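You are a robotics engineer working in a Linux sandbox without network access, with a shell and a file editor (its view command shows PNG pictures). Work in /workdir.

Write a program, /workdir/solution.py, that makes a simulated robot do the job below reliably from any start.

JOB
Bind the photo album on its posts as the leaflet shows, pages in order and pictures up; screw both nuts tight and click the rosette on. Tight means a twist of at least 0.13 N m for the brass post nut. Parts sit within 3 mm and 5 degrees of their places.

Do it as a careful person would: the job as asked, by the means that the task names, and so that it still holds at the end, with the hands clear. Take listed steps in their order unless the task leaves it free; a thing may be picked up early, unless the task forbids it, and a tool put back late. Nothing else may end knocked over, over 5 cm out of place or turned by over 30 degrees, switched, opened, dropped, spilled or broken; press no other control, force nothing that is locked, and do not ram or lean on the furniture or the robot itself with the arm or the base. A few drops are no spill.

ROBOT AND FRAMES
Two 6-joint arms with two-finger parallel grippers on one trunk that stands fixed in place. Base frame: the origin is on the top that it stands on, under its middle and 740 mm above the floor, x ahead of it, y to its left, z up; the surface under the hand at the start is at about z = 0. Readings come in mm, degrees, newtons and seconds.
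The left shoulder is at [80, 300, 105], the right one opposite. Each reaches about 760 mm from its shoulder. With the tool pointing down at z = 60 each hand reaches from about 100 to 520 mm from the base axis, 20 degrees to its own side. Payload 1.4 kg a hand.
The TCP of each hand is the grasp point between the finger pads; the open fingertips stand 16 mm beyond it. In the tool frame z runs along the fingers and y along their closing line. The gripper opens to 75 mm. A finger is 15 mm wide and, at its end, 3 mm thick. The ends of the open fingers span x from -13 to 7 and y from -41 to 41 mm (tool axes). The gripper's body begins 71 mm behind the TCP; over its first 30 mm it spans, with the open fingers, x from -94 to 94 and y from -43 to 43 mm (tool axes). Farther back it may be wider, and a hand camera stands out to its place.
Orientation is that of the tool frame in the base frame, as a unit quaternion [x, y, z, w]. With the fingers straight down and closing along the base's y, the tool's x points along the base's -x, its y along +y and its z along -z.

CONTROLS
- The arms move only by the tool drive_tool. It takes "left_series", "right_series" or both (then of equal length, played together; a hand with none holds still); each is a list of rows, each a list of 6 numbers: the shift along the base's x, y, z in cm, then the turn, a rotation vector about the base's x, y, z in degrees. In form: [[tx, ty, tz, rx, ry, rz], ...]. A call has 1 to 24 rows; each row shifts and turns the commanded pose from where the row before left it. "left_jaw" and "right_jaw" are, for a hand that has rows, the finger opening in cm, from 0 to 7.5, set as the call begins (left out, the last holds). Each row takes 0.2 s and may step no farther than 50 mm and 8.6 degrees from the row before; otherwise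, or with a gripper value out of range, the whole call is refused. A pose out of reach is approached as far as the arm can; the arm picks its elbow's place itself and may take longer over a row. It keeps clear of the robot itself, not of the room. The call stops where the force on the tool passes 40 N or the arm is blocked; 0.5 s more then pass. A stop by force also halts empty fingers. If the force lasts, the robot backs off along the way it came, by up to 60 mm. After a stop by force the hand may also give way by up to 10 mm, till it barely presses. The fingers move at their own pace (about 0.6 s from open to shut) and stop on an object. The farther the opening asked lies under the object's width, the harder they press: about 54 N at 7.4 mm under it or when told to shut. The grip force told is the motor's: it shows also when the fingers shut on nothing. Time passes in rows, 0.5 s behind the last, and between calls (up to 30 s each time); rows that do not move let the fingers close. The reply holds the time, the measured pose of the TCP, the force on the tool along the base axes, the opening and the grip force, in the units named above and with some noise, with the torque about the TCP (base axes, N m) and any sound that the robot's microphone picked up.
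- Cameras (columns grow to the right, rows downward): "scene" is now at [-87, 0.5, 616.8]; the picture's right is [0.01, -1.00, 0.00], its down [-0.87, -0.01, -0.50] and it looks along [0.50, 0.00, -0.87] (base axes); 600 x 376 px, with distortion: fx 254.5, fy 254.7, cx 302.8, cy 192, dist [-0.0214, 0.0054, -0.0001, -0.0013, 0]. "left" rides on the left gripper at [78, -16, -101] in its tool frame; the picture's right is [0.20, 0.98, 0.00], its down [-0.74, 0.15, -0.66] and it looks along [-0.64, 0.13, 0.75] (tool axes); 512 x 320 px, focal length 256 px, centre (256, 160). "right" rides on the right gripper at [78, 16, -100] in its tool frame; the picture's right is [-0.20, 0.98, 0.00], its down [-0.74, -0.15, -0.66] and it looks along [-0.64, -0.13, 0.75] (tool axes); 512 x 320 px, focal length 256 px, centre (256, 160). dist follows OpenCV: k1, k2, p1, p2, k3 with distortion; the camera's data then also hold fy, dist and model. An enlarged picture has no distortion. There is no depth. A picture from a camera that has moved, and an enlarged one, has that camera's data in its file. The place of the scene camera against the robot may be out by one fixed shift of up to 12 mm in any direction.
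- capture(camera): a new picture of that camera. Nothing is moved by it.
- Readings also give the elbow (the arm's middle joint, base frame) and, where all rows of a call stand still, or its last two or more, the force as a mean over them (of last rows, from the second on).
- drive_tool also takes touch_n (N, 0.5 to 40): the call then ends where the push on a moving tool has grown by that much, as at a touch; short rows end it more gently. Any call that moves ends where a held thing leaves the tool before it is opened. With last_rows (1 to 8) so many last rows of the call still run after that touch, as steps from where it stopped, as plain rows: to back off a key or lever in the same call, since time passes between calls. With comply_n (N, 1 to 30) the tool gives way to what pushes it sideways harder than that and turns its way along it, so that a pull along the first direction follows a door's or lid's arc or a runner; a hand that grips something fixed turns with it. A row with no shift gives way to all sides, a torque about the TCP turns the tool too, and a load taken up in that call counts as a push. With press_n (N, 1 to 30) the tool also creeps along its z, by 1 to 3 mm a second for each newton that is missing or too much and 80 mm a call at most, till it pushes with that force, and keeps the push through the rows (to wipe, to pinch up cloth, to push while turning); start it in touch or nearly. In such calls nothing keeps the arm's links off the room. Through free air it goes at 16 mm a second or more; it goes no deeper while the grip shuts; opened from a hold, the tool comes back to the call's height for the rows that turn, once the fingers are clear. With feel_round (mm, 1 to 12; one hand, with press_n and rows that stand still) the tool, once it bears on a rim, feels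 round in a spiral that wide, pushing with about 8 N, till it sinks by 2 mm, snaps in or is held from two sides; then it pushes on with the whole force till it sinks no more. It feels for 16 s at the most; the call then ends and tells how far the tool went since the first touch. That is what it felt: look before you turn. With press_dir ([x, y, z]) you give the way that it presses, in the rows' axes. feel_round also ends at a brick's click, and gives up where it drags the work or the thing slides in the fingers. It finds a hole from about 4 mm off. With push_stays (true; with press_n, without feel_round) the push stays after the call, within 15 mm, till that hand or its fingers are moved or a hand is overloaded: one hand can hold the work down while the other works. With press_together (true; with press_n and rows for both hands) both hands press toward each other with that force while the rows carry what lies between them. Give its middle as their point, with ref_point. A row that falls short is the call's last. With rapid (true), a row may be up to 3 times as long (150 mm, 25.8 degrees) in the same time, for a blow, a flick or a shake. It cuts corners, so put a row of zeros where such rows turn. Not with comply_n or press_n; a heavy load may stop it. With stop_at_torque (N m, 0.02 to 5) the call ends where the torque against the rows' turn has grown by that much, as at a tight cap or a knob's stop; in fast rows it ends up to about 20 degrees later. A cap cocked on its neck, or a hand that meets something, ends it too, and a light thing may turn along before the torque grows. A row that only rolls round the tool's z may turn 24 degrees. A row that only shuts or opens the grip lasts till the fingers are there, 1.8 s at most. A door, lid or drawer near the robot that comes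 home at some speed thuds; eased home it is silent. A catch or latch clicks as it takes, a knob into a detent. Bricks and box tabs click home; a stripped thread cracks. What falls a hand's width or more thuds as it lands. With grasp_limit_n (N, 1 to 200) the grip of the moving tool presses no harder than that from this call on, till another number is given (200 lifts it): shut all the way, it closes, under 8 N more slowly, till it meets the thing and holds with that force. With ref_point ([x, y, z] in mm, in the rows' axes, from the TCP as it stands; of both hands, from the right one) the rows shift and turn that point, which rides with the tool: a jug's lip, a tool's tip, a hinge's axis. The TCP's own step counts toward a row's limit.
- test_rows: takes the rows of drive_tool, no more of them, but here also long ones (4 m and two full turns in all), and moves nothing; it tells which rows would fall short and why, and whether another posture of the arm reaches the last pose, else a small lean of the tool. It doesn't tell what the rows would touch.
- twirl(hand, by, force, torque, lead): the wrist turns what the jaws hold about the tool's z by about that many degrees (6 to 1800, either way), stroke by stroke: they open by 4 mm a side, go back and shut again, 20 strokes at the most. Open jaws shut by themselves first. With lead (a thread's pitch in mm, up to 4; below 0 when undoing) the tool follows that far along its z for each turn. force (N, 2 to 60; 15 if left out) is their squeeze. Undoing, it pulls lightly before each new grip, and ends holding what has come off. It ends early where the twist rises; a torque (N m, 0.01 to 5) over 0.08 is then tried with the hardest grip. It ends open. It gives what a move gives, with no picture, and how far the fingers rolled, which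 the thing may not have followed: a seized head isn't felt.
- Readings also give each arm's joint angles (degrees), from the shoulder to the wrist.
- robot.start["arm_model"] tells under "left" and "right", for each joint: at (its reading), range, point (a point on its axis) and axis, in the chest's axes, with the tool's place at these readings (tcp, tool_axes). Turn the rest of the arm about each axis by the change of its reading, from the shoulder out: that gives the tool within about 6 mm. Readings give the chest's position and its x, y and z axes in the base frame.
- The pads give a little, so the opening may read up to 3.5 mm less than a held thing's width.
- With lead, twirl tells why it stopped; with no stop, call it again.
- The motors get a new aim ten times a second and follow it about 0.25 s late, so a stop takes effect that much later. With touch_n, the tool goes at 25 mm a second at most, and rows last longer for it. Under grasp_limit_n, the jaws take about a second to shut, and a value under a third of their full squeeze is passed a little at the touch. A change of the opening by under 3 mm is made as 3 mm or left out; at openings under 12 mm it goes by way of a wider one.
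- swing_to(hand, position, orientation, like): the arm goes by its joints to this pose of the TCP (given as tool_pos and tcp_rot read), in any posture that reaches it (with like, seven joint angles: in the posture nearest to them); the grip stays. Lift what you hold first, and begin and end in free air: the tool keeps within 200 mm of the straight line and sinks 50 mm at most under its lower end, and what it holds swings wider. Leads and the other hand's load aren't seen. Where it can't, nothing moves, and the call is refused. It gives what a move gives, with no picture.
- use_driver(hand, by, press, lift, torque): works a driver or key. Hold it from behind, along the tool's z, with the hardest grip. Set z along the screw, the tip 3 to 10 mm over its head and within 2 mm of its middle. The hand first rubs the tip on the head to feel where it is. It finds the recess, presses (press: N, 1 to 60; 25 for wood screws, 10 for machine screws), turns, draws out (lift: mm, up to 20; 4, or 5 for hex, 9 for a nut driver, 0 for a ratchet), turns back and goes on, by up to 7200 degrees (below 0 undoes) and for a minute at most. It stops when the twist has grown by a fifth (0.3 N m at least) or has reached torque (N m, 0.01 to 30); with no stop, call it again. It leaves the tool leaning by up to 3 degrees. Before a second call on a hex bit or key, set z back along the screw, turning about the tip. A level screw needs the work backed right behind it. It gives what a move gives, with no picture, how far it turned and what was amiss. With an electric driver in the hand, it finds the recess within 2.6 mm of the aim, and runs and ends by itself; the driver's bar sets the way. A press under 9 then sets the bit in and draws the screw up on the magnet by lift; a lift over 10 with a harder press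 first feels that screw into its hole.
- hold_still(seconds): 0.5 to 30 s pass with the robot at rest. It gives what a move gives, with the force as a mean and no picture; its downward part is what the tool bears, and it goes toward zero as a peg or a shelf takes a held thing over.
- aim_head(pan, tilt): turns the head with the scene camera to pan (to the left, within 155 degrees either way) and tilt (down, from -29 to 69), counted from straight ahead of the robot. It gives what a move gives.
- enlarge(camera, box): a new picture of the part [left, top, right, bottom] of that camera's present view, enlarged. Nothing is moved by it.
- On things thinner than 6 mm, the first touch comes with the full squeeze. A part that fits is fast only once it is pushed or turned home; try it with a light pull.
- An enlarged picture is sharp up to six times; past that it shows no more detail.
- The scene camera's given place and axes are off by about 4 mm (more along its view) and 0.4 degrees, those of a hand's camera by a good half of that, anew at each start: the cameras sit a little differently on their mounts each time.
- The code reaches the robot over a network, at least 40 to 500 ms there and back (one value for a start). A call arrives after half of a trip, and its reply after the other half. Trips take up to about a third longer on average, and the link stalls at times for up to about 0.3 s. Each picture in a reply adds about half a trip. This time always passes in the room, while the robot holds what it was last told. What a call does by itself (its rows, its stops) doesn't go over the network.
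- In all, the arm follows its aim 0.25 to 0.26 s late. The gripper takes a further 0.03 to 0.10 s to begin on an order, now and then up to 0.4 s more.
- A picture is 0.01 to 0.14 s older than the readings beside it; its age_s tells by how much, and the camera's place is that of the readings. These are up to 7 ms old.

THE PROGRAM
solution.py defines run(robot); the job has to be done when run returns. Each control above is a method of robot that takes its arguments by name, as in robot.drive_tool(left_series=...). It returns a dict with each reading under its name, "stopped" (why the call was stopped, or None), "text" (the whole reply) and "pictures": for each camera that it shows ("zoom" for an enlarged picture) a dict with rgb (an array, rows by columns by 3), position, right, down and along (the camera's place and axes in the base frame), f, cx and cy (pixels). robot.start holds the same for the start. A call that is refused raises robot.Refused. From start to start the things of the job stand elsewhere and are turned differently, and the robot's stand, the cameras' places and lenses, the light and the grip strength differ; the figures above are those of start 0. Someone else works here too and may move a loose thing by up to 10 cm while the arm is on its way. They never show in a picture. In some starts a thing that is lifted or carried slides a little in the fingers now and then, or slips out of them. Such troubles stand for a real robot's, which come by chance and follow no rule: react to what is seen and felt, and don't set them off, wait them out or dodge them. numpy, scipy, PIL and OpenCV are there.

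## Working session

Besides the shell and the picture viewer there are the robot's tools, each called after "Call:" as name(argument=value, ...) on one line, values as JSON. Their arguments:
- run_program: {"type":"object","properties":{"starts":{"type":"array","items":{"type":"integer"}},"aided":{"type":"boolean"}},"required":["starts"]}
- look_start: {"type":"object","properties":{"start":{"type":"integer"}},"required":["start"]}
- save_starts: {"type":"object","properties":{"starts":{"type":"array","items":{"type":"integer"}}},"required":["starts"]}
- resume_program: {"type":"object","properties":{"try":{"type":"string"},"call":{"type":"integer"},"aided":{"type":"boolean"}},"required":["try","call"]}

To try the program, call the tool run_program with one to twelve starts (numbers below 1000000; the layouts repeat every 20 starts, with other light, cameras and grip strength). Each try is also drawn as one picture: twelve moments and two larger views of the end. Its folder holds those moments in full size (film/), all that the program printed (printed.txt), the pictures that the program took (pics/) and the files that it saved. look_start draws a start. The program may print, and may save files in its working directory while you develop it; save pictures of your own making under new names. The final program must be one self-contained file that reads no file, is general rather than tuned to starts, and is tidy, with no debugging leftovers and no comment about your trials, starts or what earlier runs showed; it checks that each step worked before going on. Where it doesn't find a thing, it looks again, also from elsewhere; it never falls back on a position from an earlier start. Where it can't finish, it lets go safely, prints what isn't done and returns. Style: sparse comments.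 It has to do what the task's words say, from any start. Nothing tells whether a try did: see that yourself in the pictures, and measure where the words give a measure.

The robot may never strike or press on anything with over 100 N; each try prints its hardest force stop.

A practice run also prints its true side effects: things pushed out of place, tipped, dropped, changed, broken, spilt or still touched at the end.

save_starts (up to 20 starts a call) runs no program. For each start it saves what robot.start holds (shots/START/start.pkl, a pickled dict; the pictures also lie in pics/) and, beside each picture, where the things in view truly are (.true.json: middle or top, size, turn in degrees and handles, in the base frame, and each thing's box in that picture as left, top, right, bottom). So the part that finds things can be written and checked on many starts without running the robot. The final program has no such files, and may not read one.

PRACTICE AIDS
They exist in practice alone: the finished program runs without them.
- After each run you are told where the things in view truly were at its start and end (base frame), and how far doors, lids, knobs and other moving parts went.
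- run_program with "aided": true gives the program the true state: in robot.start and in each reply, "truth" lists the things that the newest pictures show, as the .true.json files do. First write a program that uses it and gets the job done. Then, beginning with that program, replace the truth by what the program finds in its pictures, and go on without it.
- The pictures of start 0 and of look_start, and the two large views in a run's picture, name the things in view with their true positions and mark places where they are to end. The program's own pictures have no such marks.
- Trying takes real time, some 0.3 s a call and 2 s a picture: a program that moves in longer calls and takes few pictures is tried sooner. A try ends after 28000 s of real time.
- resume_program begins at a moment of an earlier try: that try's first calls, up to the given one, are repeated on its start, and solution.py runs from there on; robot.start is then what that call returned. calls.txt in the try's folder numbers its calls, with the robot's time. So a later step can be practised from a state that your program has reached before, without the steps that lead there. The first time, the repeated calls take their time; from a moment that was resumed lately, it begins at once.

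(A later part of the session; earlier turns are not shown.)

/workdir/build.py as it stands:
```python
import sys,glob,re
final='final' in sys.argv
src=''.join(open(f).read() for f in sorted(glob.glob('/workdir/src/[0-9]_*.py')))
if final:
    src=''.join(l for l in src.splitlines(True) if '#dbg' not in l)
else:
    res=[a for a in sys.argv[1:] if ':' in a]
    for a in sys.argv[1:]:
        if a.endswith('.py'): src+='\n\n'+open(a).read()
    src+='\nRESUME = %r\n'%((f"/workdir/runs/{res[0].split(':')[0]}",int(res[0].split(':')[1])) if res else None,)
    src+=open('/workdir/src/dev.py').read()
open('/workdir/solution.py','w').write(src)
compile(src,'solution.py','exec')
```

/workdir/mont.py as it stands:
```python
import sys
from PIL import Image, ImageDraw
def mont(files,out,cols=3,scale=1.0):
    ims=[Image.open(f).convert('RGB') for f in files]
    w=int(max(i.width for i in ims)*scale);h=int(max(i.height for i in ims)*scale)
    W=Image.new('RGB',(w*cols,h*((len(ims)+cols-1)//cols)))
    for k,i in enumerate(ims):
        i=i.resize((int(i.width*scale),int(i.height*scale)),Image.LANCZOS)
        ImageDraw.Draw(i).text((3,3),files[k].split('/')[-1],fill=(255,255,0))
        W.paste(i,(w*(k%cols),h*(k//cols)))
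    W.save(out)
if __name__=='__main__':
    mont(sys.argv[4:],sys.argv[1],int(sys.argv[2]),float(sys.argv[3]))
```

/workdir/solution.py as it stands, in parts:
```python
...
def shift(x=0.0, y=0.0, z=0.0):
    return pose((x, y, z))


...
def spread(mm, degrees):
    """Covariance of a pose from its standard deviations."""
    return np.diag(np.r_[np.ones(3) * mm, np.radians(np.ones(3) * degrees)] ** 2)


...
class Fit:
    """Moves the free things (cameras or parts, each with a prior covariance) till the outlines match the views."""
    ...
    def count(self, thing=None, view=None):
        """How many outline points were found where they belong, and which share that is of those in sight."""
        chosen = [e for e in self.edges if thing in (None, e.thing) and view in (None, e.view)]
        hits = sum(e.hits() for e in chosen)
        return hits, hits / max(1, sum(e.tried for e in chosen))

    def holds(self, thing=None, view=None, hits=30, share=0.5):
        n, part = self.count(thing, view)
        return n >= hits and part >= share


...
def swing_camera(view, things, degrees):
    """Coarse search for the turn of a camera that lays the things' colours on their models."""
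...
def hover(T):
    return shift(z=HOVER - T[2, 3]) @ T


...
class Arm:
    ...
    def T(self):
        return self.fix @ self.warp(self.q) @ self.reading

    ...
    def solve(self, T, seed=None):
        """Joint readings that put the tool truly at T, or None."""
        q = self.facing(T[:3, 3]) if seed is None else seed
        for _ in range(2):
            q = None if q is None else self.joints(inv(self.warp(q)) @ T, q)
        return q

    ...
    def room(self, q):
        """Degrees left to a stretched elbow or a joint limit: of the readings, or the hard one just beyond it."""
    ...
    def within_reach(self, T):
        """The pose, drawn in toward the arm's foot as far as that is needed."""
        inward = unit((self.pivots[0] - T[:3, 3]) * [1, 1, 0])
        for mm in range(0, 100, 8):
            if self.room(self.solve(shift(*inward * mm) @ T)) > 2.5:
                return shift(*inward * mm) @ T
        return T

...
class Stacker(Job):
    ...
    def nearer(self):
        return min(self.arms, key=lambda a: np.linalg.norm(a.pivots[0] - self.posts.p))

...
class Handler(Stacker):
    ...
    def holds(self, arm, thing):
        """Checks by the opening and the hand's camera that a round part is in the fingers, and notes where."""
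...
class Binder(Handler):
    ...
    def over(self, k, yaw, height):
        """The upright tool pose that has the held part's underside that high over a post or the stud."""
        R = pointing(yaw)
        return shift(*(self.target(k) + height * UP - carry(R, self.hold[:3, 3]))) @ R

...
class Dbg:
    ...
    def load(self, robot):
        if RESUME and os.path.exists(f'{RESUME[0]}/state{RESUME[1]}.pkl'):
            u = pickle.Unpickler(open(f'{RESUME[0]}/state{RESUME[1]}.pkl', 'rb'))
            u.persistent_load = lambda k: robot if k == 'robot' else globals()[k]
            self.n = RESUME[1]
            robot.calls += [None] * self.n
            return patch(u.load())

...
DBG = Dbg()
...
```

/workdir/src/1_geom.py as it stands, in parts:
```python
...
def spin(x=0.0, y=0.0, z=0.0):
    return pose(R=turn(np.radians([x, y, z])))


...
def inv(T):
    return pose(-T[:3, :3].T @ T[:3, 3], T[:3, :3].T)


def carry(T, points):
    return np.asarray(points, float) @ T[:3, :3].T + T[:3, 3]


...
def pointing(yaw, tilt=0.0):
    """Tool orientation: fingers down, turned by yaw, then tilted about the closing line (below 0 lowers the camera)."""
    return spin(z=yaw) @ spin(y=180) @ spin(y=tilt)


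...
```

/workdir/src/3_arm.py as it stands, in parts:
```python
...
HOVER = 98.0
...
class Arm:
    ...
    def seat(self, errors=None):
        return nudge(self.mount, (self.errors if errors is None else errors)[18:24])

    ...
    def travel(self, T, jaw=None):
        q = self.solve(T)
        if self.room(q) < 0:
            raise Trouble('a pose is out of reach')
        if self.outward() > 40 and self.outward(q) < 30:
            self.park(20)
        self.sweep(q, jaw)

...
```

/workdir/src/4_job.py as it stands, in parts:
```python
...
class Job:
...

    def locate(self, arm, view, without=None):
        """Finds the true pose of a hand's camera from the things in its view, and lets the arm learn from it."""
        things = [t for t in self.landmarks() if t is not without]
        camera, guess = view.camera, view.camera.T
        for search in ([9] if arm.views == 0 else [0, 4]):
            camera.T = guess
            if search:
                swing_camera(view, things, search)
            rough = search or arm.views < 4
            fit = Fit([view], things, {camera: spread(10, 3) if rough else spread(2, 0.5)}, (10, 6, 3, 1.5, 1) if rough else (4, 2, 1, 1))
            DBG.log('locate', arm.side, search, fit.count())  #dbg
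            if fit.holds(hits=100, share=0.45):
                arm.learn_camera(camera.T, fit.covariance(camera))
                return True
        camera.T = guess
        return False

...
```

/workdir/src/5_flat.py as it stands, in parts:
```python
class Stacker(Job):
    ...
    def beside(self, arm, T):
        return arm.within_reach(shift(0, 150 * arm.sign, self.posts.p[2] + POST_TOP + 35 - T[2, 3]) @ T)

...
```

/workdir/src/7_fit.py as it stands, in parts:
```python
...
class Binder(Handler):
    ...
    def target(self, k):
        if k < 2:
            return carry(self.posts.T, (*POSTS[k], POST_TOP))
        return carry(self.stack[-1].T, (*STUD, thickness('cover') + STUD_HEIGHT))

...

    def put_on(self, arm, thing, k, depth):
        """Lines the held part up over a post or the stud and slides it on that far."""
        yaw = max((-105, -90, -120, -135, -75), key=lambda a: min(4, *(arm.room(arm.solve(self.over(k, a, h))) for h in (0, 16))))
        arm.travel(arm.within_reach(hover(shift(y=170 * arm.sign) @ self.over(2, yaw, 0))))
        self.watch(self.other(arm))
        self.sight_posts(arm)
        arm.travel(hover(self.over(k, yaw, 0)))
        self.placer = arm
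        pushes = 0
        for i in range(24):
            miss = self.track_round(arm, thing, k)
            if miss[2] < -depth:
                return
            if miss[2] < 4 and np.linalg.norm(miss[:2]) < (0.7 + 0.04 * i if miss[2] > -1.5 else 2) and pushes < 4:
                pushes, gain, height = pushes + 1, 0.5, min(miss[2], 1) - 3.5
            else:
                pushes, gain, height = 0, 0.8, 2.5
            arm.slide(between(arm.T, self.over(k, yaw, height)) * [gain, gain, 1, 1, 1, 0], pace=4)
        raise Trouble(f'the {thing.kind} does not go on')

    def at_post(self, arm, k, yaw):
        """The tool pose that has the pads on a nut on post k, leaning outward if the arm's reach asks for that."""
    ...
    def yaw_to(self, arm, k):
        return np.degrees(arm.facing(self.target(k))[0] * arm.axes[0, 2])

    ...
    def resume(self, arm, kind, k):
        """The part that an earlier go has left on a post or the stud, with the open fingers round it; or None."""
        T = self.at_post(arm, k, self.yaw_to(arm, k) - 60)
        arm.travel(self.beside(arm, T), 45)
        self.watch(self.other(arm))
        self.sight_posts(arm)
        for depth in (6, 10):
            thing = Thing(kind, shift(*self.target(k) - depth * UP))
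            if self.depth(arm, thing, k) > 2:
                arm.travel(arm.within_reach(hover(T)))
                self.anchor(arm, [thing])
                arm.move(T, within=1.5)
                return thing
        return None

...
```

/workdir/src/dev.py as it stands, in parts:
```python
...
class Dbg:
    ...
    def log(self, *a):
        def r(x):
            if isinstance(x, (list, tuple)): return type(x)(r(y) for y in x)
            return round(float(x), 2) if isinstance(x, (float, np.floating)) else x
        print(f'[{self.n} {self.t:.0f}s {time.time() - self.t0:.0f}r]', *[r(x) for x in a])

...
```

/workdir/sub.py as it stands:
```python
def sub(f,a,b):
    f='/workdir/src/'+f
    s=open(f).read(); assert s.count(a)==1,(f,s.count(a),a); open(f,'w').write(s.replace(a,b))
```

```bash
cd /workdir && cat > /tmp/loc.py <<'E'
import re,sys,glob,numpy as np
for d in sorted(glob.glob('/workdir/runs/04[12]_start*')):
    L=open(d+'/log.txt').read()
    out=[]
    for side in ('left','right'):
        v=[(int(a),int(n),float(s)) for a,n,s in re.findall(r'locate %s (\d) \((\d+), ([\d.]+)\)'%side,L)]
        s=np.array([x[2] for x in v])
        out.append('%s first %s  rest p5 %.2f med %.2f'%(side[0],' '.join('%.2f'%x for x in s[:6]),np.percentile(s[6:],5),np.median(s[6:])))
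    print(d[-11:],' | '.join(out))
E
python3 /tmp/loc.py
```

```text
041_start40 l first 0.81 0.83 0.81 0.63 0.75 0.72  rest p5 0.00 med 0.62 | r first 0.80 0.82 0.75 0.84 0.70 0.79  rest p5 0.28 med 0.65Traceback (most recent call last):
  File "/tmp/loc.py", line 8, in <module>
    out.append('%s first %s  rest p5 %.2f med %.2f'%(side[0],' '.join('%.2f'%x for x in s[:6]),np.percentile(s[6:],5),np.median(s[6:])))
                                                                                               ~~~~~~~~~~~~~^^^^^^^^^
    return _quantile_unchecked(
        a, q, axis, out, overwrite_input, method, keepdims, weights)
    return _ureduce(a,
                    func=_quantile_ureduce_func,
    ...<5 lines>...
                    overwrite_input=overwrite_input,
                    method=method)
    r = func(a, **kwargs)
    result = _quantile(arr,
                       quantiles=q,
    ...<2 lines>...
                       out=out,
                       weights=wgt)
    slices_having_nans = np.isnan(arr[-1, ...])
                                  ~~~^^^^^^^^^
IndexError: index -1 is out of bounds for axis 0 with size 0
```

```bash
cd /workdir && sed -i 's/s=np.array(\[x\[2\] for x in v\])/s=np.array([x[2] for x in v]+[1])/; s/s\[6:\]/s[min(6,len(s)-1):]/g' /tmp/loc.py && python3 /tmp/loc.py; cat replay.py | head -70
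```

```text
041_start40 l first 0.81 0.83 0.81 0.63 0.75 0.72  rest p5 0.00 med 0.64 | r first 0.80 0.82 0.75 0.84 0.70 0.79  rest p5 0.28 med 0.65
041_start41 l first 1.00  rest p5 1.00 med 1.00 | r first 1.00  rest p5 1.00 med 1.00
041_start42 l first 0.77 0.82 0.79 0.67 0.73 0.74  rest p5 0.00 med 0.70 | r first 0.81 0.75 0.71 0.84 0.66 0.77  rest p5 0.42 med 0.65
041_start45 l first 0.79 0.82 0.83 0.68 0.76 0.75  rest p5 0.00 med 0.66 | r first 0.85 0.76 0.75 0.86 0.69 0.77  rest p5 0.49 med 0.67
041_start46 l first 0.77 0.80 0.77 0.65 0.71 0.71  rest p5 0.00 med 0.66 | r first 0.81 0.75 0.76 0.76 0.77 0.73  rest p5 0.54 med 0.63
041_start47 l first 0.80 0.80 0.82 0.66 0.73 0.73  rest p5 0.00 med 0.68 | r first 0.78 0.80 0.75 0.83 0.67 0.77  rest p5 0.46 med 0.68
041_start49 l first 0.82 0.80 0.77 0.66 0.73 0.73  rest p5 0.00 med 0.64 | r first 0.84 0.78 0.71 0.86 0.71 0.79  rest p5 0.48 med 0.68
041_start50 l first 0.83 0.88 0.82 0.73 0.54 0.63  rest p5 0.00 med 0.53 | r first 0.80 0.85 0.80 0.73 0.80 0.79  rest p5 0.72 med 0.77
041_start52 l first 0.81 0.83 0.83 0.64 0.73 0.72  rest p5 0.00 med 0.66 | r first 0.83 0.74 0.75 0.83 0.69 0.77  rest p5 0.11 med 0.63
041_start54 l first 0.79 0.82 0.80 0.69 0.72 0.74  rest p5 0.00 med 0.72 | r first 0.80 0.72 0.72 0.83 0.68 0.75  rest p5 0.43 med 0.59
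041_start57 l first 0.79 0.82 0.78 0.73 0.74 0.74  rest p5 0.00 med 0.71 | r first 0.83 0.77 0.72 0.82 0.69 0.78  rest p5 0.42 med 0.67
041_start58 l first 0.78 0.85 0.83 0.72 0.74 0.79  rest p5 0.67 med 0.78 | r first 0.83 0.78 0.77 0.74 0.78 0.71  rest p5 0.51 med 0.68
042_start60 l first 0.77 0.79 0.83 0.64 0.72 0.71  rest p5 0.00 med 0.62 | r first 0.84 0.83 0.77 0.83 0.68 0.77  rest p5 0.47 med 0.68
042_start61 l first 0.81 0.84 0.85 0.68 0.75 0.77  rest p5 0.66 med 0.74 | r first 0.50 0.60 0.50 0.51 0.50 0.44  rest p5 0.46 med 0.52
042_start63 l first 0.77 0.81 0.85 0.67 0.72 0.74  rest p5 0.00 med 0.63 | r first 0.85 0.88 0.79 0.87 0.74 0.81  rest p5 0.51 med 0.71
042_start68 l first 0.80 0.83 0.79 0.68 0.75 0.72  rest p5 0.00 med 0.64 | r first 0.83 0.77 0.74 0.85 0.70 0.77  rest p5 0.50 med 0.64
042_start70 l first 0.79 0.83 0.80 0.70 0.73 0.57  rest p5 0.00 med 0.65 | r first 0.80 0.81 0.77 0.61 0.73 0.71  rest p5 0.55 med 0.68
042_start71 l first 0.79 0.78 0.79 0.69 0.73 0.74  rest p5 0.00 med 0.64 | r first 0.84 0.76 0.72 0.83 0.70 0.77  rest p5 0.48 med 0.63
042_start72 l first 0.83 0.87 0.79 0.73 0.76 0.74  rest p5 0.00 med 0.60 | r first 0.82 0.86 0.77 0.82 0.72 0.78  rest p5 0.49 med 0.67
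042_start73 l first 0.78 0.84 0.85 0.67 0.74 0.75  rest p5 0.00 med 0.58 | r first 0.84 0.86 0.79 0.82 0.73 0.80  rest p5 0.37 med 0.73
042_start75 l first 0.79 0.88 0.80 0.76 0.75 0.78  rest p5 0.00 med 0.69 | r first 0.81 0.88 0.77 0.86 0.71 0.80  rest p5 0.52 med 0.67
042_start76 l first 0.82 0.84 0.81 0.72 0.76 0.76  rest p5 0.00 med 0.64 | r first 0.83 0.88 0.78 0.86 0.72 0.79  rest p5 0.46 med 0.72
042_start78 l first 0.75 0.81 0.79 0.64 0.70 0.74  rest p5 0.00 med 0.58 | r first 0.83 0.74 0.72 0.72 0.75 0.68  rest p5 0.52 med 0.68
042_start79 l first 0.79 0.85 0.77 0.70 0.73 0.72  rest p5 0.00 med 0.71 | r first 0.82 0.75 0.74 0.84 0.69 0.78  rest p5 0.51 med 0.57
"""replay.py RUNDIR [upto] [old] [from=STATE_RUNDIR:N]"""
import sys,pickle,os,shutil
run=sys.argv[1];d=f'/workdir/runs/{run}'
src=open(d+'/solution.py' if 'old' in sys.argv else '/workdir/solution.py').read()
G={'__name__':'sol'};exec(compile(src,'solution.py','exec'),G)
old=pickle.load(open(d+'/rec.pkl','rb'))
nums=[int(a) for a in sys.argv[2:] if a.isdigit()]
fr=[a[5:] for a in sys.argv if a.startswith('from=')]
if fr:
    r,_,n=fr[0].rpartition(':');G['RESUME']=(f'/workdir/runs/{r or run}',int(n))
elif 'old' not in sys.argv: G['RESUME']=None
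shutil.rmtree('/tmp/ov',ignore_errors=True);os.makedirs('/tmp/ov')
G['DBG'].draw='/tmp/ov'
class R:
    class Refused(Exception):pass
    def __getattr__(s,n): raise SystemExit('end of record')
G['_run'](G['Recorder'](R(),old,min([len(old)-1]+nums)))
```

```bash
cd /workdir && cp -r src /tmp/src_bak4 && cat > /tmp/e1.py <<'E'
from sub import sub
sub('4_job.py', '''        camera, guess = view.camera, view.camera.T
        for search in ([9] if arm.views == 0 else [0, 4]):
            camera.T = guess
            if search:
                swing_camera(view, things, search)
            rough = search or arm.views < 4
            fit = Fit([view], things, {camera: spread(10, 3) if rough else spread(2, 0.5)}, (10, 6, 3, 1.5, 1) if rough else (4, 2, 1, 1))
            DBG.log('locate', arm.side, search, fit.count())  #dbg
            if fit.holds(hits=100, share=0.45):
''', '''        camera, guess = view.camera, view.camera.T
        for search in ([9, 13] if arm.views == 0 else [0, 4]):
            camera.T = guess
            if search:
                swing_camera(view, things, search)
            if search or arm.views < 4:
                Fit([view], things, {camera: spread(10, 3)}, (10, 6, 3))
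                self.unslip(view, things)
            fit = Fit([view], things, {camera: spread(5, 1.5) if search or arm.views < 4 else spread(2, 0.5)})
            DBG.log('locate', arm.side, search, fit.count())  #dbg
            if fit.holds(hits=100, share=0.45 if arm.views else 0.62):
''')
sub('4_job.py', '''    def locate(self, arm, view, without=None):''', '''    def unslip(self, view, things):
        """The parts lie parallel, so a camera's fit can slip along them; this tries other places on that line."""
        first, found = view.camera.T, []
        for y in (0, 12, -12, 24, -24, 36, -36):
            view.camera.T = shift(*self.board[:3, 1] * y) @ first
            hits, share = Fit([view], things, {view.camera: spread(10, 3)}, (7, 3, 1.5)).count()
            found.append((hits, view.camera.T))
            if share > 0.72 or hits < 60:
                break
        view.camera.T = max(found, key=lambda f: f[0])[1]

    def locate(self, arm, view, without=None):''')
E
PYTHONPATH=/workdir python3 /tmp/e1.py && python3 build.py && cat > /tmp/lock.py <<'E'
import sys,pickle,os,numpy as np,time
def one(run):
    d=f'/workdir/runs/{run}'
    G={'__name__':'sol'};exec(compile(open('/workdir/solution.py').read(),'solution.py','exec'),G)
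    O={'__name__':'sol'};exec(compile(open(d+'/solution.py').read(),'solution.py','exec'),O)
    old=pickle.load(open(d+'/rec.pkl','rb'))
    O['RESUME']=None;O['DBG'].log=lambda *a:None;G['DBG'].log=lambda *a:None
    orig=O['Job'].locate;rng=np.random.default_rng(1);res=[]
    class A:
        views=0;side='x'
        def learn_camera(s,T,c): s.T=T
    def hook(self,arm,view,without=None):
        if arm.views==0:
            g=view.camera.T.copy()
            type(self).unslip=G['Job'].unslip
            a=A();ok=G['Job'].locate(self,a,view);ref=view.camera.T.copy()
            out=[arm.side,ok,np.round(G['between'](g,ref)*G['DEG'],1)];r=[[],[]]
            for k in range(int(sys.argv[1])):
                p=G['nudge'](ref,np.r_[rng.normal(0,8,3),np.radians(rng.normal(0,3.5,3))])
                for j,f in enumerate((orig,G['Job'].locate)):
                    view.camera.T=p.copy();a=A();ok=f(self,a,view)
                    r[j].append('-' if not ok else 'o' if G['apart'](a.T,ref)[0]<3 else 'X')
            print(run,*out,''.join(r[0]),''.join(r[1]),flush=True)
            view.camera.T=g
            if arm.side=='right': raise SystemExit
        return orig(self,arm,view,without)
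    O['Job'].locate=hook
    class R:
        class Refused(Exception):pass
        def __getattr__(s,n): raise SystemExit('end')
    try:O['_run'](O['Recorder'](R(),old,80))
    except SystemExit:pass
for r in sys.argv[2:]: one(r)
E
mkdir -p /tmp/w && cd /tmp/w && (timeout 560 python3 /tmp/lock.py 12 042_start61 042_start70 042_start60 > a.txt 2>&1 & timeout 560 python3 /tmp/lock.py 12 042_start78 042_start79 042_start73 > b.txt 2>&1; wait; grep -h ^042 a.txt b.txt; tail -n 3 a.txt | cut -c1-200)
```

```text
042_start61 left True [-10.1  -1.1  -1.5   0.   -1.    0.2] ooooooXooooo oooooooooooo
042_start61 right True [-18.2 -12.1  -1.3  -0.2   3.2  -6.3] oooooooooooo oooooooooooo
042_start70 left True [-4.9  6.9  1.8 -0.2 -2.7  2.2] ooooo-Xooooo oooooooooooo
042_start70 right True [ 0.6 11.4 -0.1 -1.5 -2.4 -0. ] oooooooooooo oooooooooooo
042_start60 left True [  2.1 -11.8   1.3   0.1  -3.4  -0.6] oooooo-ooooo oooooooooooo
042_start60 right True [-2.7 -5.  -0.  -0.7 -1.  -2.3] oooooooooooo oooooooooooo
042_start78 left True [ 3.  -0.6  3.9  1.4  1.1 -1.8] oooooo-ooooo oooooooooooo
042_start78 right True [-2.8  1.7  0.1 -0.2 -1.   0. ] ooXooooooooo oooooooooooo
042_start79 left True [-5.7  4.3  0.1  0.7  5.2  3. ] oooooo-ooooo oooooooooooo
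042_start79 right True [-0.2 -0.3  1.6 -1.8 -1.7  2.7] oooooooooooo oooooooooooo
042_start73 left True [5.4 4.3 8.8 2.7 1.3 0.6] oooooooooooo oooooooooooo
042_start73 right True [ 8.   2.9  0.1 -0.2 -0.6  2.4] oooooooooooo oooooooooooo
042_start70 right True [ 0.6 11.4 -0.1 -1.5 -2.4 -0. ] oooooooooooo oooooooooooo
042_start60 left True [  2.1 -11.8   1.3   0.1  -3.4  -0.6] oooooo-ooooo oooooooooooo
042_start60 right True [-2.7 -5.  -0.  -0.7 -1.  -2.3] oooooooooooo oooooooooooo
```

```bash
cd /workdir && cat > /tmp/e2.py <<'E'
from sub import sub
sub('4_job.py', '''            if search or arm.views < 4:
                Fit([view], things, {camera: spread(10, 3)}, (10, 6, 3))
                self.unslip(view, things)
            fit = Fit([view], things, {camera: spread(5, 1.5) if search or arm.views < 4 else spread(2, 0.5)})
''', '''            rough = search or arm.views < 4
            if rough:
                Fit([view], things, {camera: spread(10, 3)}, (10, 6, 3))
            if arm.views < 4:
                self.unslip(view, things)
            fit = Fit([view], things, {camera: spread(5, 1.5) if rough else spread(2, 0.5)})
''')
E
PYTHONPATH=/workdir python3 /tmp/e2.py && python3 build.py && awk '/SAVED/{n++} {print}' runs/042_start70/log.txt | grep -vE "hanging|confirm|axis|evidence|   track|miss \[|shows" | tail -n 150 | grep -vE "^\s+(File|\^|raise|self|arm|step|thing|~)|^Traceback|^$" | cut -c1-240 | tail -n 75
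```

```text
[618 857s 1197r] refind cover [ 0.29  0.24  0.32 -0.07 -0.02 -0.06] (173, 0.73) [1.0, 1.0]
[621 862s 1199r] at grip [ 0.93 -0.53 -0.4   0.07 -0.2  -0.24] [-2.3 -1.1 -0.7]
[622 864s 1201r] gripped cover 54.9 [-1.7 -0.8  1.5]
[626 869s 1205r] in hand [-0.41 -0.29  2.37  1.1  -0.69  0.28] (181, 0.8) 54.9
[628 869s 1207r] posts [352.3 289.7   9. ] -0.12 [(27, 0.93), (33, 0.97)] top [ 0.39  0.12 36.67 -0.02 -0.21 -0.12] [(174, 0.88), (164, 0.89)]
[694 972s 1681r] SAVED 694
[698 980s 1686r] plan nut [301.9  347.94  18.5 ] [-0. -0.  1.] left 0 -30 0 -30.0 0 (array([263.15, 196.78,  27.87]), 270.0)
[701 987s 1691r]    round nut [302.23 348.06  19.49] [ 0. -0.  1.] (75, 0.72) 156.29
[703 992s 1694r] at grip [ 0.82  0.45  0.32 -0.14 -0.06 -0.18] [-0.1 -0.8  1.8]
[704 994s 1700r] gripped nut 19.9 [-2.8  0.   1.8]
[707 997s 1708r] holds 19.9 [-0.14 -0.   10.39] [-0.32  0.06 -0.07  0.37  0.46 -0.05] (51, 0.64)
[709 1002s 1712r] locate left 0 (47, 0.98)
[709 1002s 1712r] locate left 4 (48, 1.0)
[712 1008s 1721r] set down [-0.16 -1.28  0.02  0.    0.05 -0.27] [-0.7  0.1  4.1]
[718 1017s 1732r]    round nut [263.42 190.16  15.38] [-0.  0.  1.] (55, 0.7) 183.2
[719 1017s 1736r] plan nut [261.61 189.25  18.5 ] [-0.  0.  1.] left 285 0 0 None 0 True
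[721 1026s 1739r]    round nut [261.22 189.41  19.48] [-0. -0.  1.] (64, 0.67) 186.16
[723 1028s 1741r]    round nut [261.87 188.26  18.54] [ 0. -0.  1.] (62, 0.69) 181.05
[726 1034s 1744r] at grip [ 0.23 -0.12 -0.53  0.21  0.11 -0.03] [ 1.6 -0.3  0.3]
[727 1036s 1749r] gripped nut 19.2 [-2.3  1.4  0.4]
[728 1038s 1753r]    reply left stopped in row 4 (left hand): the held thing left the tool; the commanded pose is now the measured one {'stopped in row 4 (left hand)': 'the held thing left the tool; the commanded pose is now the measured on
Trouble with the first nut: the nut part slipped out of the fingers.
[728 1038s 1753r] TROUBLE    return self.follow(np.outer(np.arange(1, n + 1) / n, d), jaw, **options)
    return self.drive(np.c_[steps[:, :3] @ back.T / 10, np.degrees(steps[:, 3:] @ back.T)].tolist(), jaw, **options)
<run_path>.Trouble: the nut part slipped out of the fingers
[733 1049s 1758r] SAVED 733
[735 1049s 1760r]    round nut [264.21 188.12  15.42] [-0.  0.  1.] (55, 0.7) 183.99
[739 1049s 1766r] plan nut [262.41 187.23  18.5 ] [-0.  0.  1.] left 285 0 0 None 0 True
[741 1059s 1769r]    round nut [262.35 187.73  19.32] [ 0. -0.  1.] (65, 0.68) 188.92
[743 1062s 1772r]    round nut [263.21 186.44  18.5 ] [ 0. -0.  1.] (61, 0.69) 180.63
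[747 1069s 1775r] at grip [-0.32  0.58 -0.37  0.07 -0.06  0.13] [-1.5  1.1 -0.5]
[748 1071s 1779r] gripped nut 19.2 [ 0.1 -0.5  0.5]
[751 1075s 1782r] holds 19.2 [-2.98  0.27 10.57] [ 0.51 -0.6  -0.44  0.03 -0.45 -0.05] (39, 0.52)
[751 1075s 1782r] SAVED 751
Trouble with the first nut: a pose is out of reach.
[751 1075s 1782r] TROUBLE lution.py", line 1812, in fit_nut
<run_path>.Trouble: a pose is out of reach
[757 1085s 1793r] set down [-0.11  0.02 -0.91 -0.16 -0.03  0.  ] [0.1 0.3 3.1]
[761 1094s 1801r] SAVED 761
[763 1094s 1803r]    round nut [264.15 187.95  15.3 ] [-0.  0.  1.] (56, 0.71) 183.52
[767 1094s 1809r] plan nut [262.29 187.03  18.5 ] [-0.  0.  1.] left 285 0 0 None 0 True
[769 1105s 1812r]    round nut [262.33 187.08  19.52] [-0. -0.  1.] (65, 0.67) 187.8
[771 1108s 1814r]    round nut [262.73 186.08  18.51] [ 0. -0.  1.] (62, 0.69) 180.63
[775 1115s 1817r] at grip [ 0.74 -0.16  0.23 -0.1  -0.08 -0.04] [-0.6  0.3 -0.9]
[776 1117s 1820r] gripped nut 19.2 [ 0.4 -0.5  0.2]
[779 1120s 1823r] holds 19.2 [-2.28  0.18 11.13] [ 0.34 -0.3  -0.22  0.3  -0.42 -0.13] (39, 0.51)
[779 1120s 1823r] SAVED 779
Trouble with the first nut: a pose is out of reach.
[779 1120s 1823r] TROUBLE lution.py", line 1812, in fit_nut
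<run_path>.Trouble: a pose is out of reach
[781 1124s 1826r] SAVED 781
[781 1124s 1826r] SAVED 781
Trouble with the first nut: a pose is out of reach.
[781 1124s 1826r] TROUBLE lution.py", line 1812, in fit_nut
<run_path>.Trouble: a pose is out of reach
[787 1134s 1837r] set down [-0.11  0.47 -1.31  0.16  0.03  0.09] [ 1.3 -1.4  5.2]
[791 1143s 1845r] SAVED 791
[793 1143s 1846r]    round nut [264.53 188.58  15.18] [-0.  0.  1.] (56, 0.71) 184.22
[797 1143s 1852r] plan nut [262.6  187.62  18.5 ] [-0.  0.  1.] left 285 0 0 None 0 True
[799 1153s 1855r]    round nut [262.32 188.23  19.61] [-0. -0.  1.] (66, 0.68) 186.92
[801 1156s 1857r]    round nut [262.83 186.98  18.58] [ 0. -0.  1.] (61, 0.69) 181.69
[804 1162s 1859r] at grip [ 0.44 -0.76 -0.23 -0.22 -0.42 -0.2 ] [-1.8  2.  -0.6]
[805 1164s 1864r] gripped nut 19.2 [-0.8 -0.8  0.4]
[808 1167s 1871r] holds 19.2 [-1.78  0.32 10.32] [ 0.45 -0.44 -0.24  0.59  0.11 -0.15] (40, 0.53)
[808 1167s 1871r] SAVED 808
Trouble with the first nut: a pose is out of reach.
[808 1167s 1871r] TROUBLE lution.py", line 1812, in fit_nut
<run_path>.Trouble: a pose is out of reach
[810 1171s 1873r] SAVED 810
[810 1171s 1873r] SAVED 810
Trouble with the first nut: a pose is out of reach.
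[810 1171s 1873r] TROUBLE lution.py", line 1812, in fit_nut
<run_path>.Trouble: a pose is out of reach
[816 1181s 1881r] set down [ 0.2  -0.24 -0.58 -0.17 -0.01  0.31] [0.4 0.1 0.2]
Not done: the first nut, the second nut, the rosette.
```

View /workdir/runs/042_start70/film.png

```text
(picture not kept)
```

```bash
cd /workdir && sed -n 1,200p src/dev.py | grep -n "def \|RESUME" | head -40; grep -A14 "751 1075s 1782r\] TROUBLE" runs/042_start70/log.txt | cut -c1-160; python3 - <<'E'
import pickle
r=pickle.load(open('/workdir/runs/042_start70/rec.pkl','rb'))
s=r[0] if isinstance(r[0],dict) else r[0][-1]
m=s['arm_model']['left'];print(m['range'],m['at'])
E
```

```text
11:    def persistent_id(self, o):
16:def patch(job):
29:    def log(self, *a):
30:        def r(x):
35:    def save(self, job):
40:    def load(self, robot):
41:        if RESUME and os.path.exists(f'{RESUME[0]}/state{RESUME[1]}.pkl'):
42:            u = pickle.Unpickler(open(f'{RESUME[0]}/state{RESUME[1]}.pkl', 'rb'))
44:            self.n = RESUME[1]
48:    def truth(self, robot, word):
52:    def reply(self, arm, r):
57:    def fit(self, fit, views, things):
80:def _i(self, *a):
86:    def __init__(self, robot, old=None, upto=0):
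92:    def __getattr__(self, name):
93:        def call(**kw):
117:def run(robot):
119:    old = pickle.load(open(RESUME[0] + '/rec.pkl', 'rb')) if RESUME else None
120:    rec = Recorder(robot, old, RESUME[1] if RESUME else 0)
[751 1075s 1782r] TROUBLE lution.py", line 1812, in fit_nut
    arm, nut = self.mount('nut', k)
               ~~~~~~~~~~^^^^^^^^^^
  File "solution.py", line 1808, in mount
    self.put_on(arm, thing, k, 5 if k < 2 else 3.5)
    ~~~~~~~~~~~^^^^^^^^^^^^^^^^^^^^^^^^^^^^^^^^^^^^
  File "solution.py", line 1689, in put_on
    arm.travel(arm.within_reach(hover(shift(y=170 * arm.sign) @ self.over(2, yaw, 0))))
    ~~~~~~~~~~^^^^^^^^^^^^^^^^^^^^^^^^^^^^^^^^^^^^^^^^^^^^^^^^^^^^^^^^^^^^^^^^^^^^^^^^^
  File "solution.py", line 898, in travel
    raise Trouble('a pose is out of reach')
<run_path>.Trouble: a pose is out of reach

[757 1085s 1793r] set down [-0.11  0.02 -0.91 -0.16 -0.03  0.  ] [0.1 0.3 3.1]
[761 1094s 1801r] SAVED 761
[[-148.0, 173.0], [-88.0, 118.0], [0.0, 0.0], [2.0, 175.0], [-88.0, 88.0], [2.0, 178.0], [-118.0, 118.0]] [-59.0, 1.26, 0.0, 101.87, 76.55, 90.5, -58.66]
```

```bash
cd /workdir && sed -n 40,132p src/dev.py; cat src/1_geom.py | sed -n 1,102p | grep -n "def pointing" -A6
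```

```text
    def load(self, robot):
        if RESUME and os.path.exists(f'{RESUME[0]}/state{RESUME[1]}.pkl'):
            u = pickle.Unpickler(open(f'{RESUME[0]}/state{RESUME[1]}.pkl', 'rb'))
            u.persistent_load = lambda k: robot if k == 'robot' else globals()[k]
            self.n = RESUME[1]
            robot.calls += [None] * self.n
            return patch(u.load())

    def truth(self, robot, word):
        r = robot.calls[-1][2] if robot.calls[-1] else {}
        return [(t['centre'], t['yaw'], t['tilt']) for t in r.get('truth', []) if word in t['name']]

    def reply(self, arm, r):
        extra = {k: v for k, v in r.items() if k not in ('text', 'pictures', 'time_s', 'stopped', 'truth') and not k.startswith(('left_', 'right_', 'chest', 'head')) and 'allow' not in k and 'stops so far' not in k}
        if (r['stopped'] and 'torque grew' not in r['stopped']) or (extra and not r['stopped']):
            self.log('   reply', arm.side, r['stopped'], extra)

    def fit(self, fit, views, things):
        if self.draw is None:
            return
        for v in views:
            sc = 2
            im = np.clip(v.rgb[..., ::-1] * (0.75 + 0.45 * v.clear[..., None]), 0, 255).astype('u1')
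            im = cv2.resize(im, None, fx=sc, fy=sc, interpolation=cv2.INTER_CUBIC)
            for t in things:
                for role, pts in t.shapes:
                    o = v.outline(carry(t.T, pts), 3)
                    if o is not None:
                        for u in v.project(o[0])[0]:
                            if abs(u).max() < 3000: cv2.circle(im, tuple(((u + .5) * sc - .5).round().astype(int)), 0, (0, 255, 255), -1)
            for e in fit.edges:
                if e.view is v and len(e.uv):
                    r = e.misfit()[0]
                    for u, x in zip(e.uv, r):
                        if abs(x) > 1: cv2.circle(im, tuple(((u + .5) * sc - .5).round().astype(int)), 1, (0, 0, 255), -1)
            cv2.imwrite(f'{self.draw}/{getattr(v, "n", 0):04d}.png', im)


DBG = Dbg()
_init = View.__init__
def _i(self, *a):
    _init(self, *a); self.n = DBG.n
View.__init__ = _i


class Recorder:
    def __init__(self, robot, old=None, upto=0):
        self.robot, self.Refused = robot, robot.Refused
        self.old, self.upto = old, upto
        self.start = old[0] if old else robot.start
        self.calls = [self.start]

    def __getattr__(self, name):
        def call(**kw):
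            DBG.n += 1
            if DBG.n <= self.upto:
                was, _, r = self.old[DBG.n]
                if was != name: raise SystemExit(f'replay out of step at {DBG.n}: {was} vs {name}')
                if r.get('pictures'):
                    r = dict(r, pictures={c: dict(p, rgb=cv2.imdecode(p['rgb'], 1)) for c, p in r['pictures'].items()})
            else:
                try:
                    r = getattr(self.robot, name)(**kw)
                except self.Refused as e:
                    r = {'refused': str(e)}
            DBG.t = r.get('time_s', DBG.t)
            s = dict(r)
            if r.get('pictures'):
                s['pictures'] = {c: dict(p, rgb=cv2.imencode('.png', p['rgb'])[1]) for c, p in r['pictures'].items()} if DBG.draw is None else None
            self.calls.append((name, kw, s))
            if 'refused' in r:
                DBG.log('REFUSED', name, r['refused']); raise self.Refused(r['refused'])
            return r
        return call


_run = run
def run(robot):
    import io, sys
    old = pickle.load(open(RESUME[0] + '/rec.pkl', 'rb')) if RESUME else None
    rec = Recorder(robot, old, RESUME[1] if RESUME else 0)
    out, buf = sys.stdout, io.StringIO()
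    sys.stdout = buf
    t = time.time()
    try:
        _run(rec)
    except BaseException:
        traceback.print_exc(file=buf)
    finally:
        sys.stdout = out
        pickle.dump(rec.calls, open('rec.pkl', 'wb'))
        open('log.txt', 'w').write(buf.getvalue())
        print(buf.getvalue()[-150:], f'real {time.time() - t:.0f}s')
86:def pointing(yaw, tilt=0.0):
87-    """Tool orientation: fingers down, turned by yaw, then tilted about the closing line (below 0 lowers the camera)."""
88-    return spin(z=yaw) @ spin(y=180) @ spin(y=tilt)
89-
90-
91-def spread(mm, degrees):
92-    """Covariance of a pose from its standard deviations."""
```

```bash
cd /workdir && cat > /tmp/ld.py <<'E'
import pickle,numpy as np
def load(run,n):
    G={'__name__':'sol'};exec(compile(open('/workdir/solution.py').read(),'solution.py','exec'),G)
    class R:
        calls=[]
        class Refused(Exception):pass
    G['RESUME']=(f'/workdir/runs/{run}',n)
    job=G['DBG'].load(R())
    return G,job
E
cat > /tmp/a.py <<'E'
from ld import *
G,j=load('042_start70',751);globals().update({k:v for k,v in G.items() if k[:2]!='__'})
arm=j.arms[0];print(j.nearer().side,j.posts.p)
for k in (0,1,2):
  print(k,[ (a,round(min(arm.room(arm.solve(j.over(k,a,h))) for h in (0,16)),1), round(arm.room(arm.solve(arm.within_reach(hover(shift(y=170)@j.over(2,a,0))))),1)) for a in (-105,-90,-120,-135,-75,-60)])
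E
cd /tmp && python3 /tmp/a.py
```

```text
left [352.3 289.7   9. ]
0 [(-105, np.float64(14.8), np.float64(-10.4)), (-90, np.float64(14.2), np.float64(5.6)), (-120, np.float64(15.3), -90.0), (-135, np.float64(-0.1), -90.0), (-75, np.float64(13.6), np.float64(15.7)), (-60, np.float64(12.9), np.float64(15.1))]
1 [(-105, np.float64(12.8), np.float64(-10.4)), (-90, np.float64(15.1), np.float64(5.6)), (-120, np.float64(-3.0), -90.0), (-135, -90.0, -90.0), (-75, np.float64(14.6), np.float64(15.7)), (-60, np.float64(14.0), np.float64(15.1))]
2 [(-105, np.float64(17.4), np.float64(-10.4)), (-90, np.float64(17.2), np.float64(5.6)), (-120, np.float64(7.6), -90.0), (-135, np.float64(-8.6), -90.0), (-75, np.float64(16.9), np.float64(15.7)), (-60, np.float64(16.5), np.float64(15.1))]
```

```bash
cd /workdir && cat > /tmp/e3.py <<'E'
from sub import sub
sub('7_fit.py', '''        arm.travel(arm.within_reach(hover(shift(y=170 * arm.sign) @ self.over(2, yaw, 0))))
''', '''        arm.travel(self.aside(arm, yaw))
''')
sub('7_fit.py', '''    def put_on(self, arm, thing, k, depth):''', '''    def aside(self, arm, yaw):
        """A pose to wait at, out of the watching cameras' way."""
        T = shift(*self.target(2)[:2] + (0, 170 * arm.sign), HOVER)
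        return max((arm.within_reach(T @ pointing(yaw + a)) for a in (0, 20, 40, 60)), key=lambda P: min(2.5, arm.room(arm.solve(P))))

    def put_on(self, arm, thing, k, depth):''')
sub('7_fit.py', '''        T = self.at_post(arm, k, self.yaw_to(arm, k) - 60)
        arm.travel(self.beside(arm, T), 45)
''', '''        T = self.at_post(arm, k, self.yaw_to(arm, k) - 60)
        arm.travel(self.aside(arm, self.yaw_to(arm, k) - 60), 45)
''')
E
PYTHONPATH=/workdir python3 /tmp/e3.py && python3 build.py && grep -nE "^Trouble" runs/042_start78/log.txt; n=$(grep -n "no rosette" runs/042_start78/log.txt | head -1 | cut -d: -f1); sed -n "$((n-30)),$((n+1))p" runs/042_start78/log.txt | cut -c1-200; python3 - <<'E'
import pickle
r=pickle.load(open('/workdir/runs/042_start78/rec.pkl','rb'))
seen=[(i,c[0],c[1],[t['centre'] for t in c[2].get('truth',[]) if 'rosette' in t['name']]) for i,c in enumerate(r) if i and any('rosette' in t['name'] for t in c[2].get('truth',[])) and c[2].get('pictures')]
print(len(seen));[print(s) for s in seen[:14]]
E
```

```text
533:Trouble with the cover part: the cover part does not go on the posts.
566:Trouble with the cover part: the cover part is not seen in the fingers.
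812:Trouble with the rosette: no rosette is to be seen.
830:Trouble with the rosette: no rosette is to be seen.
848:Trouble with the rosette: no rosette is to be seen.
866:Trouble with the rosette: no rosette is to be seen.
884:Trouble with the rosette: no rosette is to be seen.
902:Trouble with the rosette: no rosette is to be seen.
[1027 1323s 2289r] wind 0.1  -106.52 [-1.13  0.89  2.3 ] 19.8 [-0.6  1.2  2. ] 0.04
[1031 1330s 2296r] regrip [ 0.78  0.71  0.18 -0.11 -0.14  0.45] 20.1 [0.4 0.5 0.9]
[1032 1334s 2309r] wind 0.1  -106.51 [-0.93  1.53  2.12] 20.1 [ 1.5 -0.1  3.7] 0.0
[1036 1341s 2315r] regrip [ 0.25 -0.17  0.09  0.05 -0.15  0.12] 19.8 [-0.6  0.   0.9]
[1037 1345s 2326r] wind 0.1  -106.2 [-0.54  2.17  1.89] 19.8 [ 2.7 -0.7  2.5] 0.08
[1039 1346s 2329r] depth [ 1.86 -0.62 -9.22] (76, 0.72) [([371.0, 238.0, 63.0], -23.0, 0), ([371.0, 138.0, 61.0], 68.0, 0)]
[1043 1354s 2335r] regrip [0.18 0.14 0.41 0.17 0.24 0.52] 19.8 [ 3.9 -0.2  0.1]
[1044 1358s 2348r] wind 0.1  -106.51 [-1.1   2.02  0.47] 19.8 [ 2.  -0.3  1.8] 0.04
[1049 1367s 2356r] regrip [0.88 0.52 0.59 0.07 0.01 0.37] 20.1 [0.5 0.5 0.2]
[1050 1371s 2368r] wind 0.1  -106.27 [-0.41  1.87  1.13] 19.8 [ 2.3 -0.7  2. ] 0.06
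[1054 1378s 2376r] regrip [ 0.17  0.55  0.88  0.04 -0.31  0.21] 20.1 [ 0.5 -0.1  0.9]
[1055 1382s 2389r] wind 0.1  -106.35 [-0.75  2.32  1.05] 20.1 [ 3.4 -1.7  4.3] 0.08
[1057 1383s 2393r] depth [  2.29  -0.75 -10.43] (76, 0.72) [([371.0, 238.0, 62.0], 131.0, 0), ([371.0, 138.0, 61.0], 68.0, 0)]
[1060 1390s 2399r] regrip [ 0.66  0.34  0.88  0.37 -0.33  0.04] 19.8 [0.3 0.2 0.3]
[1061 1394s 2415r] wind 0.1  -106.43 [-0.49  1.68  1.04] 19.8 [-3.8  2.2 -0.5] 0.07
[1066 1402s 2423r] regrip [-0.28 -0.67 -0.62 -0.34  0.12  0.21] 19.8 [0.6 0.7 1.3]
[1067 1406s 2436r] wind 0.1  -106.53 [-0.94  1.75  0.2 ] 19.8 [ 4.  -0.2  1.4] 0.1
[1070 1412s 2444r] regrip [ 0.5  -0.48 -0.13 -0.36 -0.19 -0.44] 20.1 [-0.4 -0.4  0.7]
[1071 1416s 2459r] wind 0.1 stopped in row 8 (left hand): the torque grew by the amount  -23.4 [-4.31 -0.72  0.79] 19.8 [-0.7 -0.9 -0.1] -0.06
[1074 1419s 2462r]    anchor [-0.72 -0.51  0.46 -0.17 -0.04 -0.47] (167, 0.49)
[1077 1423s 2465r] regrip [ 0.3   0.03 -0.14  0.02  0.11  0.02] 19.4 [-2.5  1.2  0.5]
[1078 1427s 2481r] wind 0.28  30.38 [ 0.4 -1.1 -0.6] 19.4 [-3.3 -0.1  0.4] 0.18
[1081 1430s 2484r]    anchor [ 0.58 -0.56  0.64 -0.1   0.23 -0.11] (152, 0.46)
[1083 1432s 2488r] regrip [ 0.1   0.16  0.51 -0.11 -0.06  0.33] 19.8 [ 3.4 -0.8  1.4]
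[1084 1436s 2499r] wind 0.28 stopped in row 7 (left hand): the torque grew by the amount  46.06 [ 0.82 -1.78  0.56] 19.8 [ 2.6 -0.2  1.2] -0.07
[1087 1438s 2502r]    anchor [-0.23  0.04 -0.18  0.07  0.25 -0.18] (173, 0.51)
[1090 1442s 2506r] regrip [ 0.54  0.12  0.74  0.24 -0.31  0.41] 19.4 [ 1.9 -0.4 -0.4]
[1091 1444s 2512r] wind 0.28 stopped in row 4 (left hand): the torque grew by the amount  52.23 [ 0.94 -1.12  0.71] 19.4 [-1.5  0.9 -0.1] -0.03
[1094 1446s 2516r] depth [  1.87  -0.61 -11.85] (76, 0.72) [([370.0, 238.0, 61.0], -22.0, 0), ([370.0, 138.0, 61.0], 68.0, 0)]
[1094 1446s 2516r] SAVED 1094
Trouble with the rosette: no rosette is to be seen.
[1113 1473s 2532r] TROUBLE Traceback (most recent call last):
512
(49, 'capture', {'camera': 'right'}, [[123.0, 377.0, 6.0]])
(51, 'capture', {'camera': 'right'}, [[123.0, 377.0, 6.0]])
(54, 'capture', {'camera': 'right'}, [[123.0, 377.0, 6.0]])
(56, 'capture', {'camera': 'left'}, [[123.0, 377.0, 6.0]])
(58, 'capture', {'camera': 'left'}, [[123.0, 377.0, 6.0]])
(65, 'capture', {'camera': 'left'}, [[123.0, 377.0, 6.0]])
(66, 'enlarge', {'camera': 'scene', 'box': [219, 144, 319, 206]}, [[123.0, 377.0, 6.0]])
(67, 'enlarge', {'camera': 'right', 'box': [185, 100, 329, 190]}, [[123.0, 377.0, 6.0]])
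(69, 'enlarge', {'camera': 'scene', 'box': [218, 134, 318, 197]}, [[123.0, 377.0, 6.0]])
(70, 'enlarge', {'camera': 'right', 'box': [210, 139, 311, 201]}, [[123.0, 377.0, 6.0]])
(72, 'enlarge', {'camera': 'scene', 'box': [219, 135, 319, 197]}, [[123.0, 377.0, 6.0]])
(73, 'enlarge', {'camera': 'right', 'box': [206, 134, 308, 198]}, [[123.0, 377.0, 6.0]])
(75, 'enlarge', {'camera': 'scene', 'box': [219, 136, 319, 199]}, [[123.0, 377.0, 6.0]])
(76, 'enlarge', {'camera': 'right', 'box': [205, 132, 308, 195]}, [[123.0, 377.0, 6.0]])
```

```bash
cd /workdir && python3 - <<'E'
import pickle
r=pickle.load(open('/workdir/runs/042_start78/rec.pkl','rb'))
for i in range(1094,1114):
    c=r[i];print(i,c[0],{k:v for k,v in c[1].items() if 'series' not in k},[t['centre'] for t in c[2].get('truth',[]) if 'rosette' in t['name']], c[2].get('left_tool_pos'))
E
cat /tmp/pics.py; python3 /tmp/pics.py 042_start78 1097 1098 1099 1100 1103 1104 1105 1106 1107 1108 1109 1110 1111 1112 1113
```

```text
1094 enlarge {'camera': 'right', 'box': [227, 147, 312, 201]} [[123.0, 377.0, 6.0]] None
1095 drive_tool {} [[123.0, 377.0, 6.0]] [277.6, 380.0, 149.4]
1096 drive_tool {} [[123.0, 377.0, 6.0]] [277.3, 379.8, 149.4]
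1097 drive_tool {} [[123.0, 377.0, 6.0]] [277.2, 379.8, 149.4]
1098 enlarge {'camera': 'scene', 'box': [171, 201, 437, 368]} [[123.0, 377.0, 6.0]] None
1099 enlarge {'camera': 'scene', 'box': [55, 181, 294, 330]} [[123.0, 377.0, 6.0]] None
1100 enlarge {'camera': 'scene', 'box': [230, 123, 422, 242]} [[123.0, 377.0, 6.0]] None
1101 enlarge {'camera': 'scene', 'box': [131, 109, 307, 218]} [[123.0, 377.0, 6.0]] None
1102 drive_tool {} [[123.0, 377.0, 6.0]] [96.6, 525.9, 146.8]
1103 drive_tool {} [[123.0, 377.0, 6.0]] [96.6, 525.9, 146.8]
1104 enlarge {'camera': 'scene', 'box': [171, 201, 437, 368]} [[123.0, 377.0, 6.0]] None
1105 enlarge {'camera': 'scene', 'box': [55, 181, 294, 330]} [[123.0, 377.0, 6.0]] None
1106 enlarge {'camera': 'scene', 'box': [230, 123, 422, 242]} [[123.0, 377.0, 6.0]] None
1107 enlarge {'camera': 'scene', 'box': [131, 109, 307, 218]} [[123.0, 377.0, 6.0]] None
1108 drive_tool {} [[123.0, 377.0, 6.0]] [96.6, 525.9, 146.8]
1109 drive_tool {} [[123.0, 377.0, 6.0]] [279.4, 377.5, 148.1]
1110 drive_tool {'left_jaw': 7.5} [[123.0, 377.0, 6.0]] [381.7, 184.2, 139.0]
1111 capture {'camera': 'left'} [[123.0, 377.0, 6.0]] None
1112 drive_tool {'left_jaw': 7.5} [[123.0, 377.0, 6.0]] [390.1, 346.6, 134.6]
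1113 capture {'camera': 'left'} [[123.0, 377.0, 6.0]] None
import pickle,sys,cv2,os
run=sys.argv[1]; c=pickle.load(open(f'/workdir/runs/{run}/rec.pkl','rb'))
out=[]
for n in map(int,sys.argv[2:]):
    for k,p in (c[n][2].get('pictures') or {}).items():
        f=f'/tmp/p_{n}.png'; cv2.imwrite(f,cv2.imdecode(p['rgb'],1)[...,::-1]); out.append(f)
os.system(f'python3 /workdir/mont.py /tmp/m.png {min(3,len(out))} 1.0 '+' '.join(out))
```

```bash
cd /tmp && cat > /tmp/a.py <<'E'
from ld import *
G,j=load('042_start78',1094);globals().update({k:v for k,v in G.items() if k[:2]!='__'})
for arm in j.arms:
  print(arm.side,[round(float(arm.room(arm.solve(shift(*arm.pivots[0, :2], 150) @ spin(z=arm.sign * a) @ shift(x=230) @ pointing(0, 35)))),1) for a in (50,0)])
  for a,roll in ((0,105),(50,105),(-40,105),(100,-105),(40,-105),(-30,-105)):
   for r,tilt in ((230,0),):
    T=shift(*arm.pivots[0, :2], 150) @ spin(z=arm.sign * a) @ shift(x=r) @ pointing(arm.sign*roll, tilt)
    C=T@arm.seat();s=''
    for az in range(-120,151,15):
        c=0
        for rr in (70,110,160):
            q=carry(inv(C),np.r_[arm.pivots[0,:2]+rr*np.array([np.cos(np.radians(az)),arm.sign*np.sin(np.radians(az))]),6])
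            u=q[:2]/q[2]*256
            c+= abs(u[0])<235 and -145<u[1]<70
        s+=str(c)
    print(a,roll,round(float(arm.room(arm.solve(T))),1),s)
E
python3 /tmp/a.py
```

```text
left [-90.0, -90.0]
0 105 7.4 0011222333333333333
50 105 7.5 1100001222333333333
-40 105 7.3 1222333333333333321
100 -105 7.6 0000000333333333100
40 -105 7.5 0003333333331000000
-30 -105 7.4 3333333210000000000
right [-90.0, -90.0]
0 105 5.4 0011222333333333333
50 105 5.2 1100001222333333333
-40 105 5.4 1222333333333333321
100 -105 5.2 0000000333333333100
40 -105 5.5 0003333333331000000
-30 -105 5.4 3333333200000000000
```

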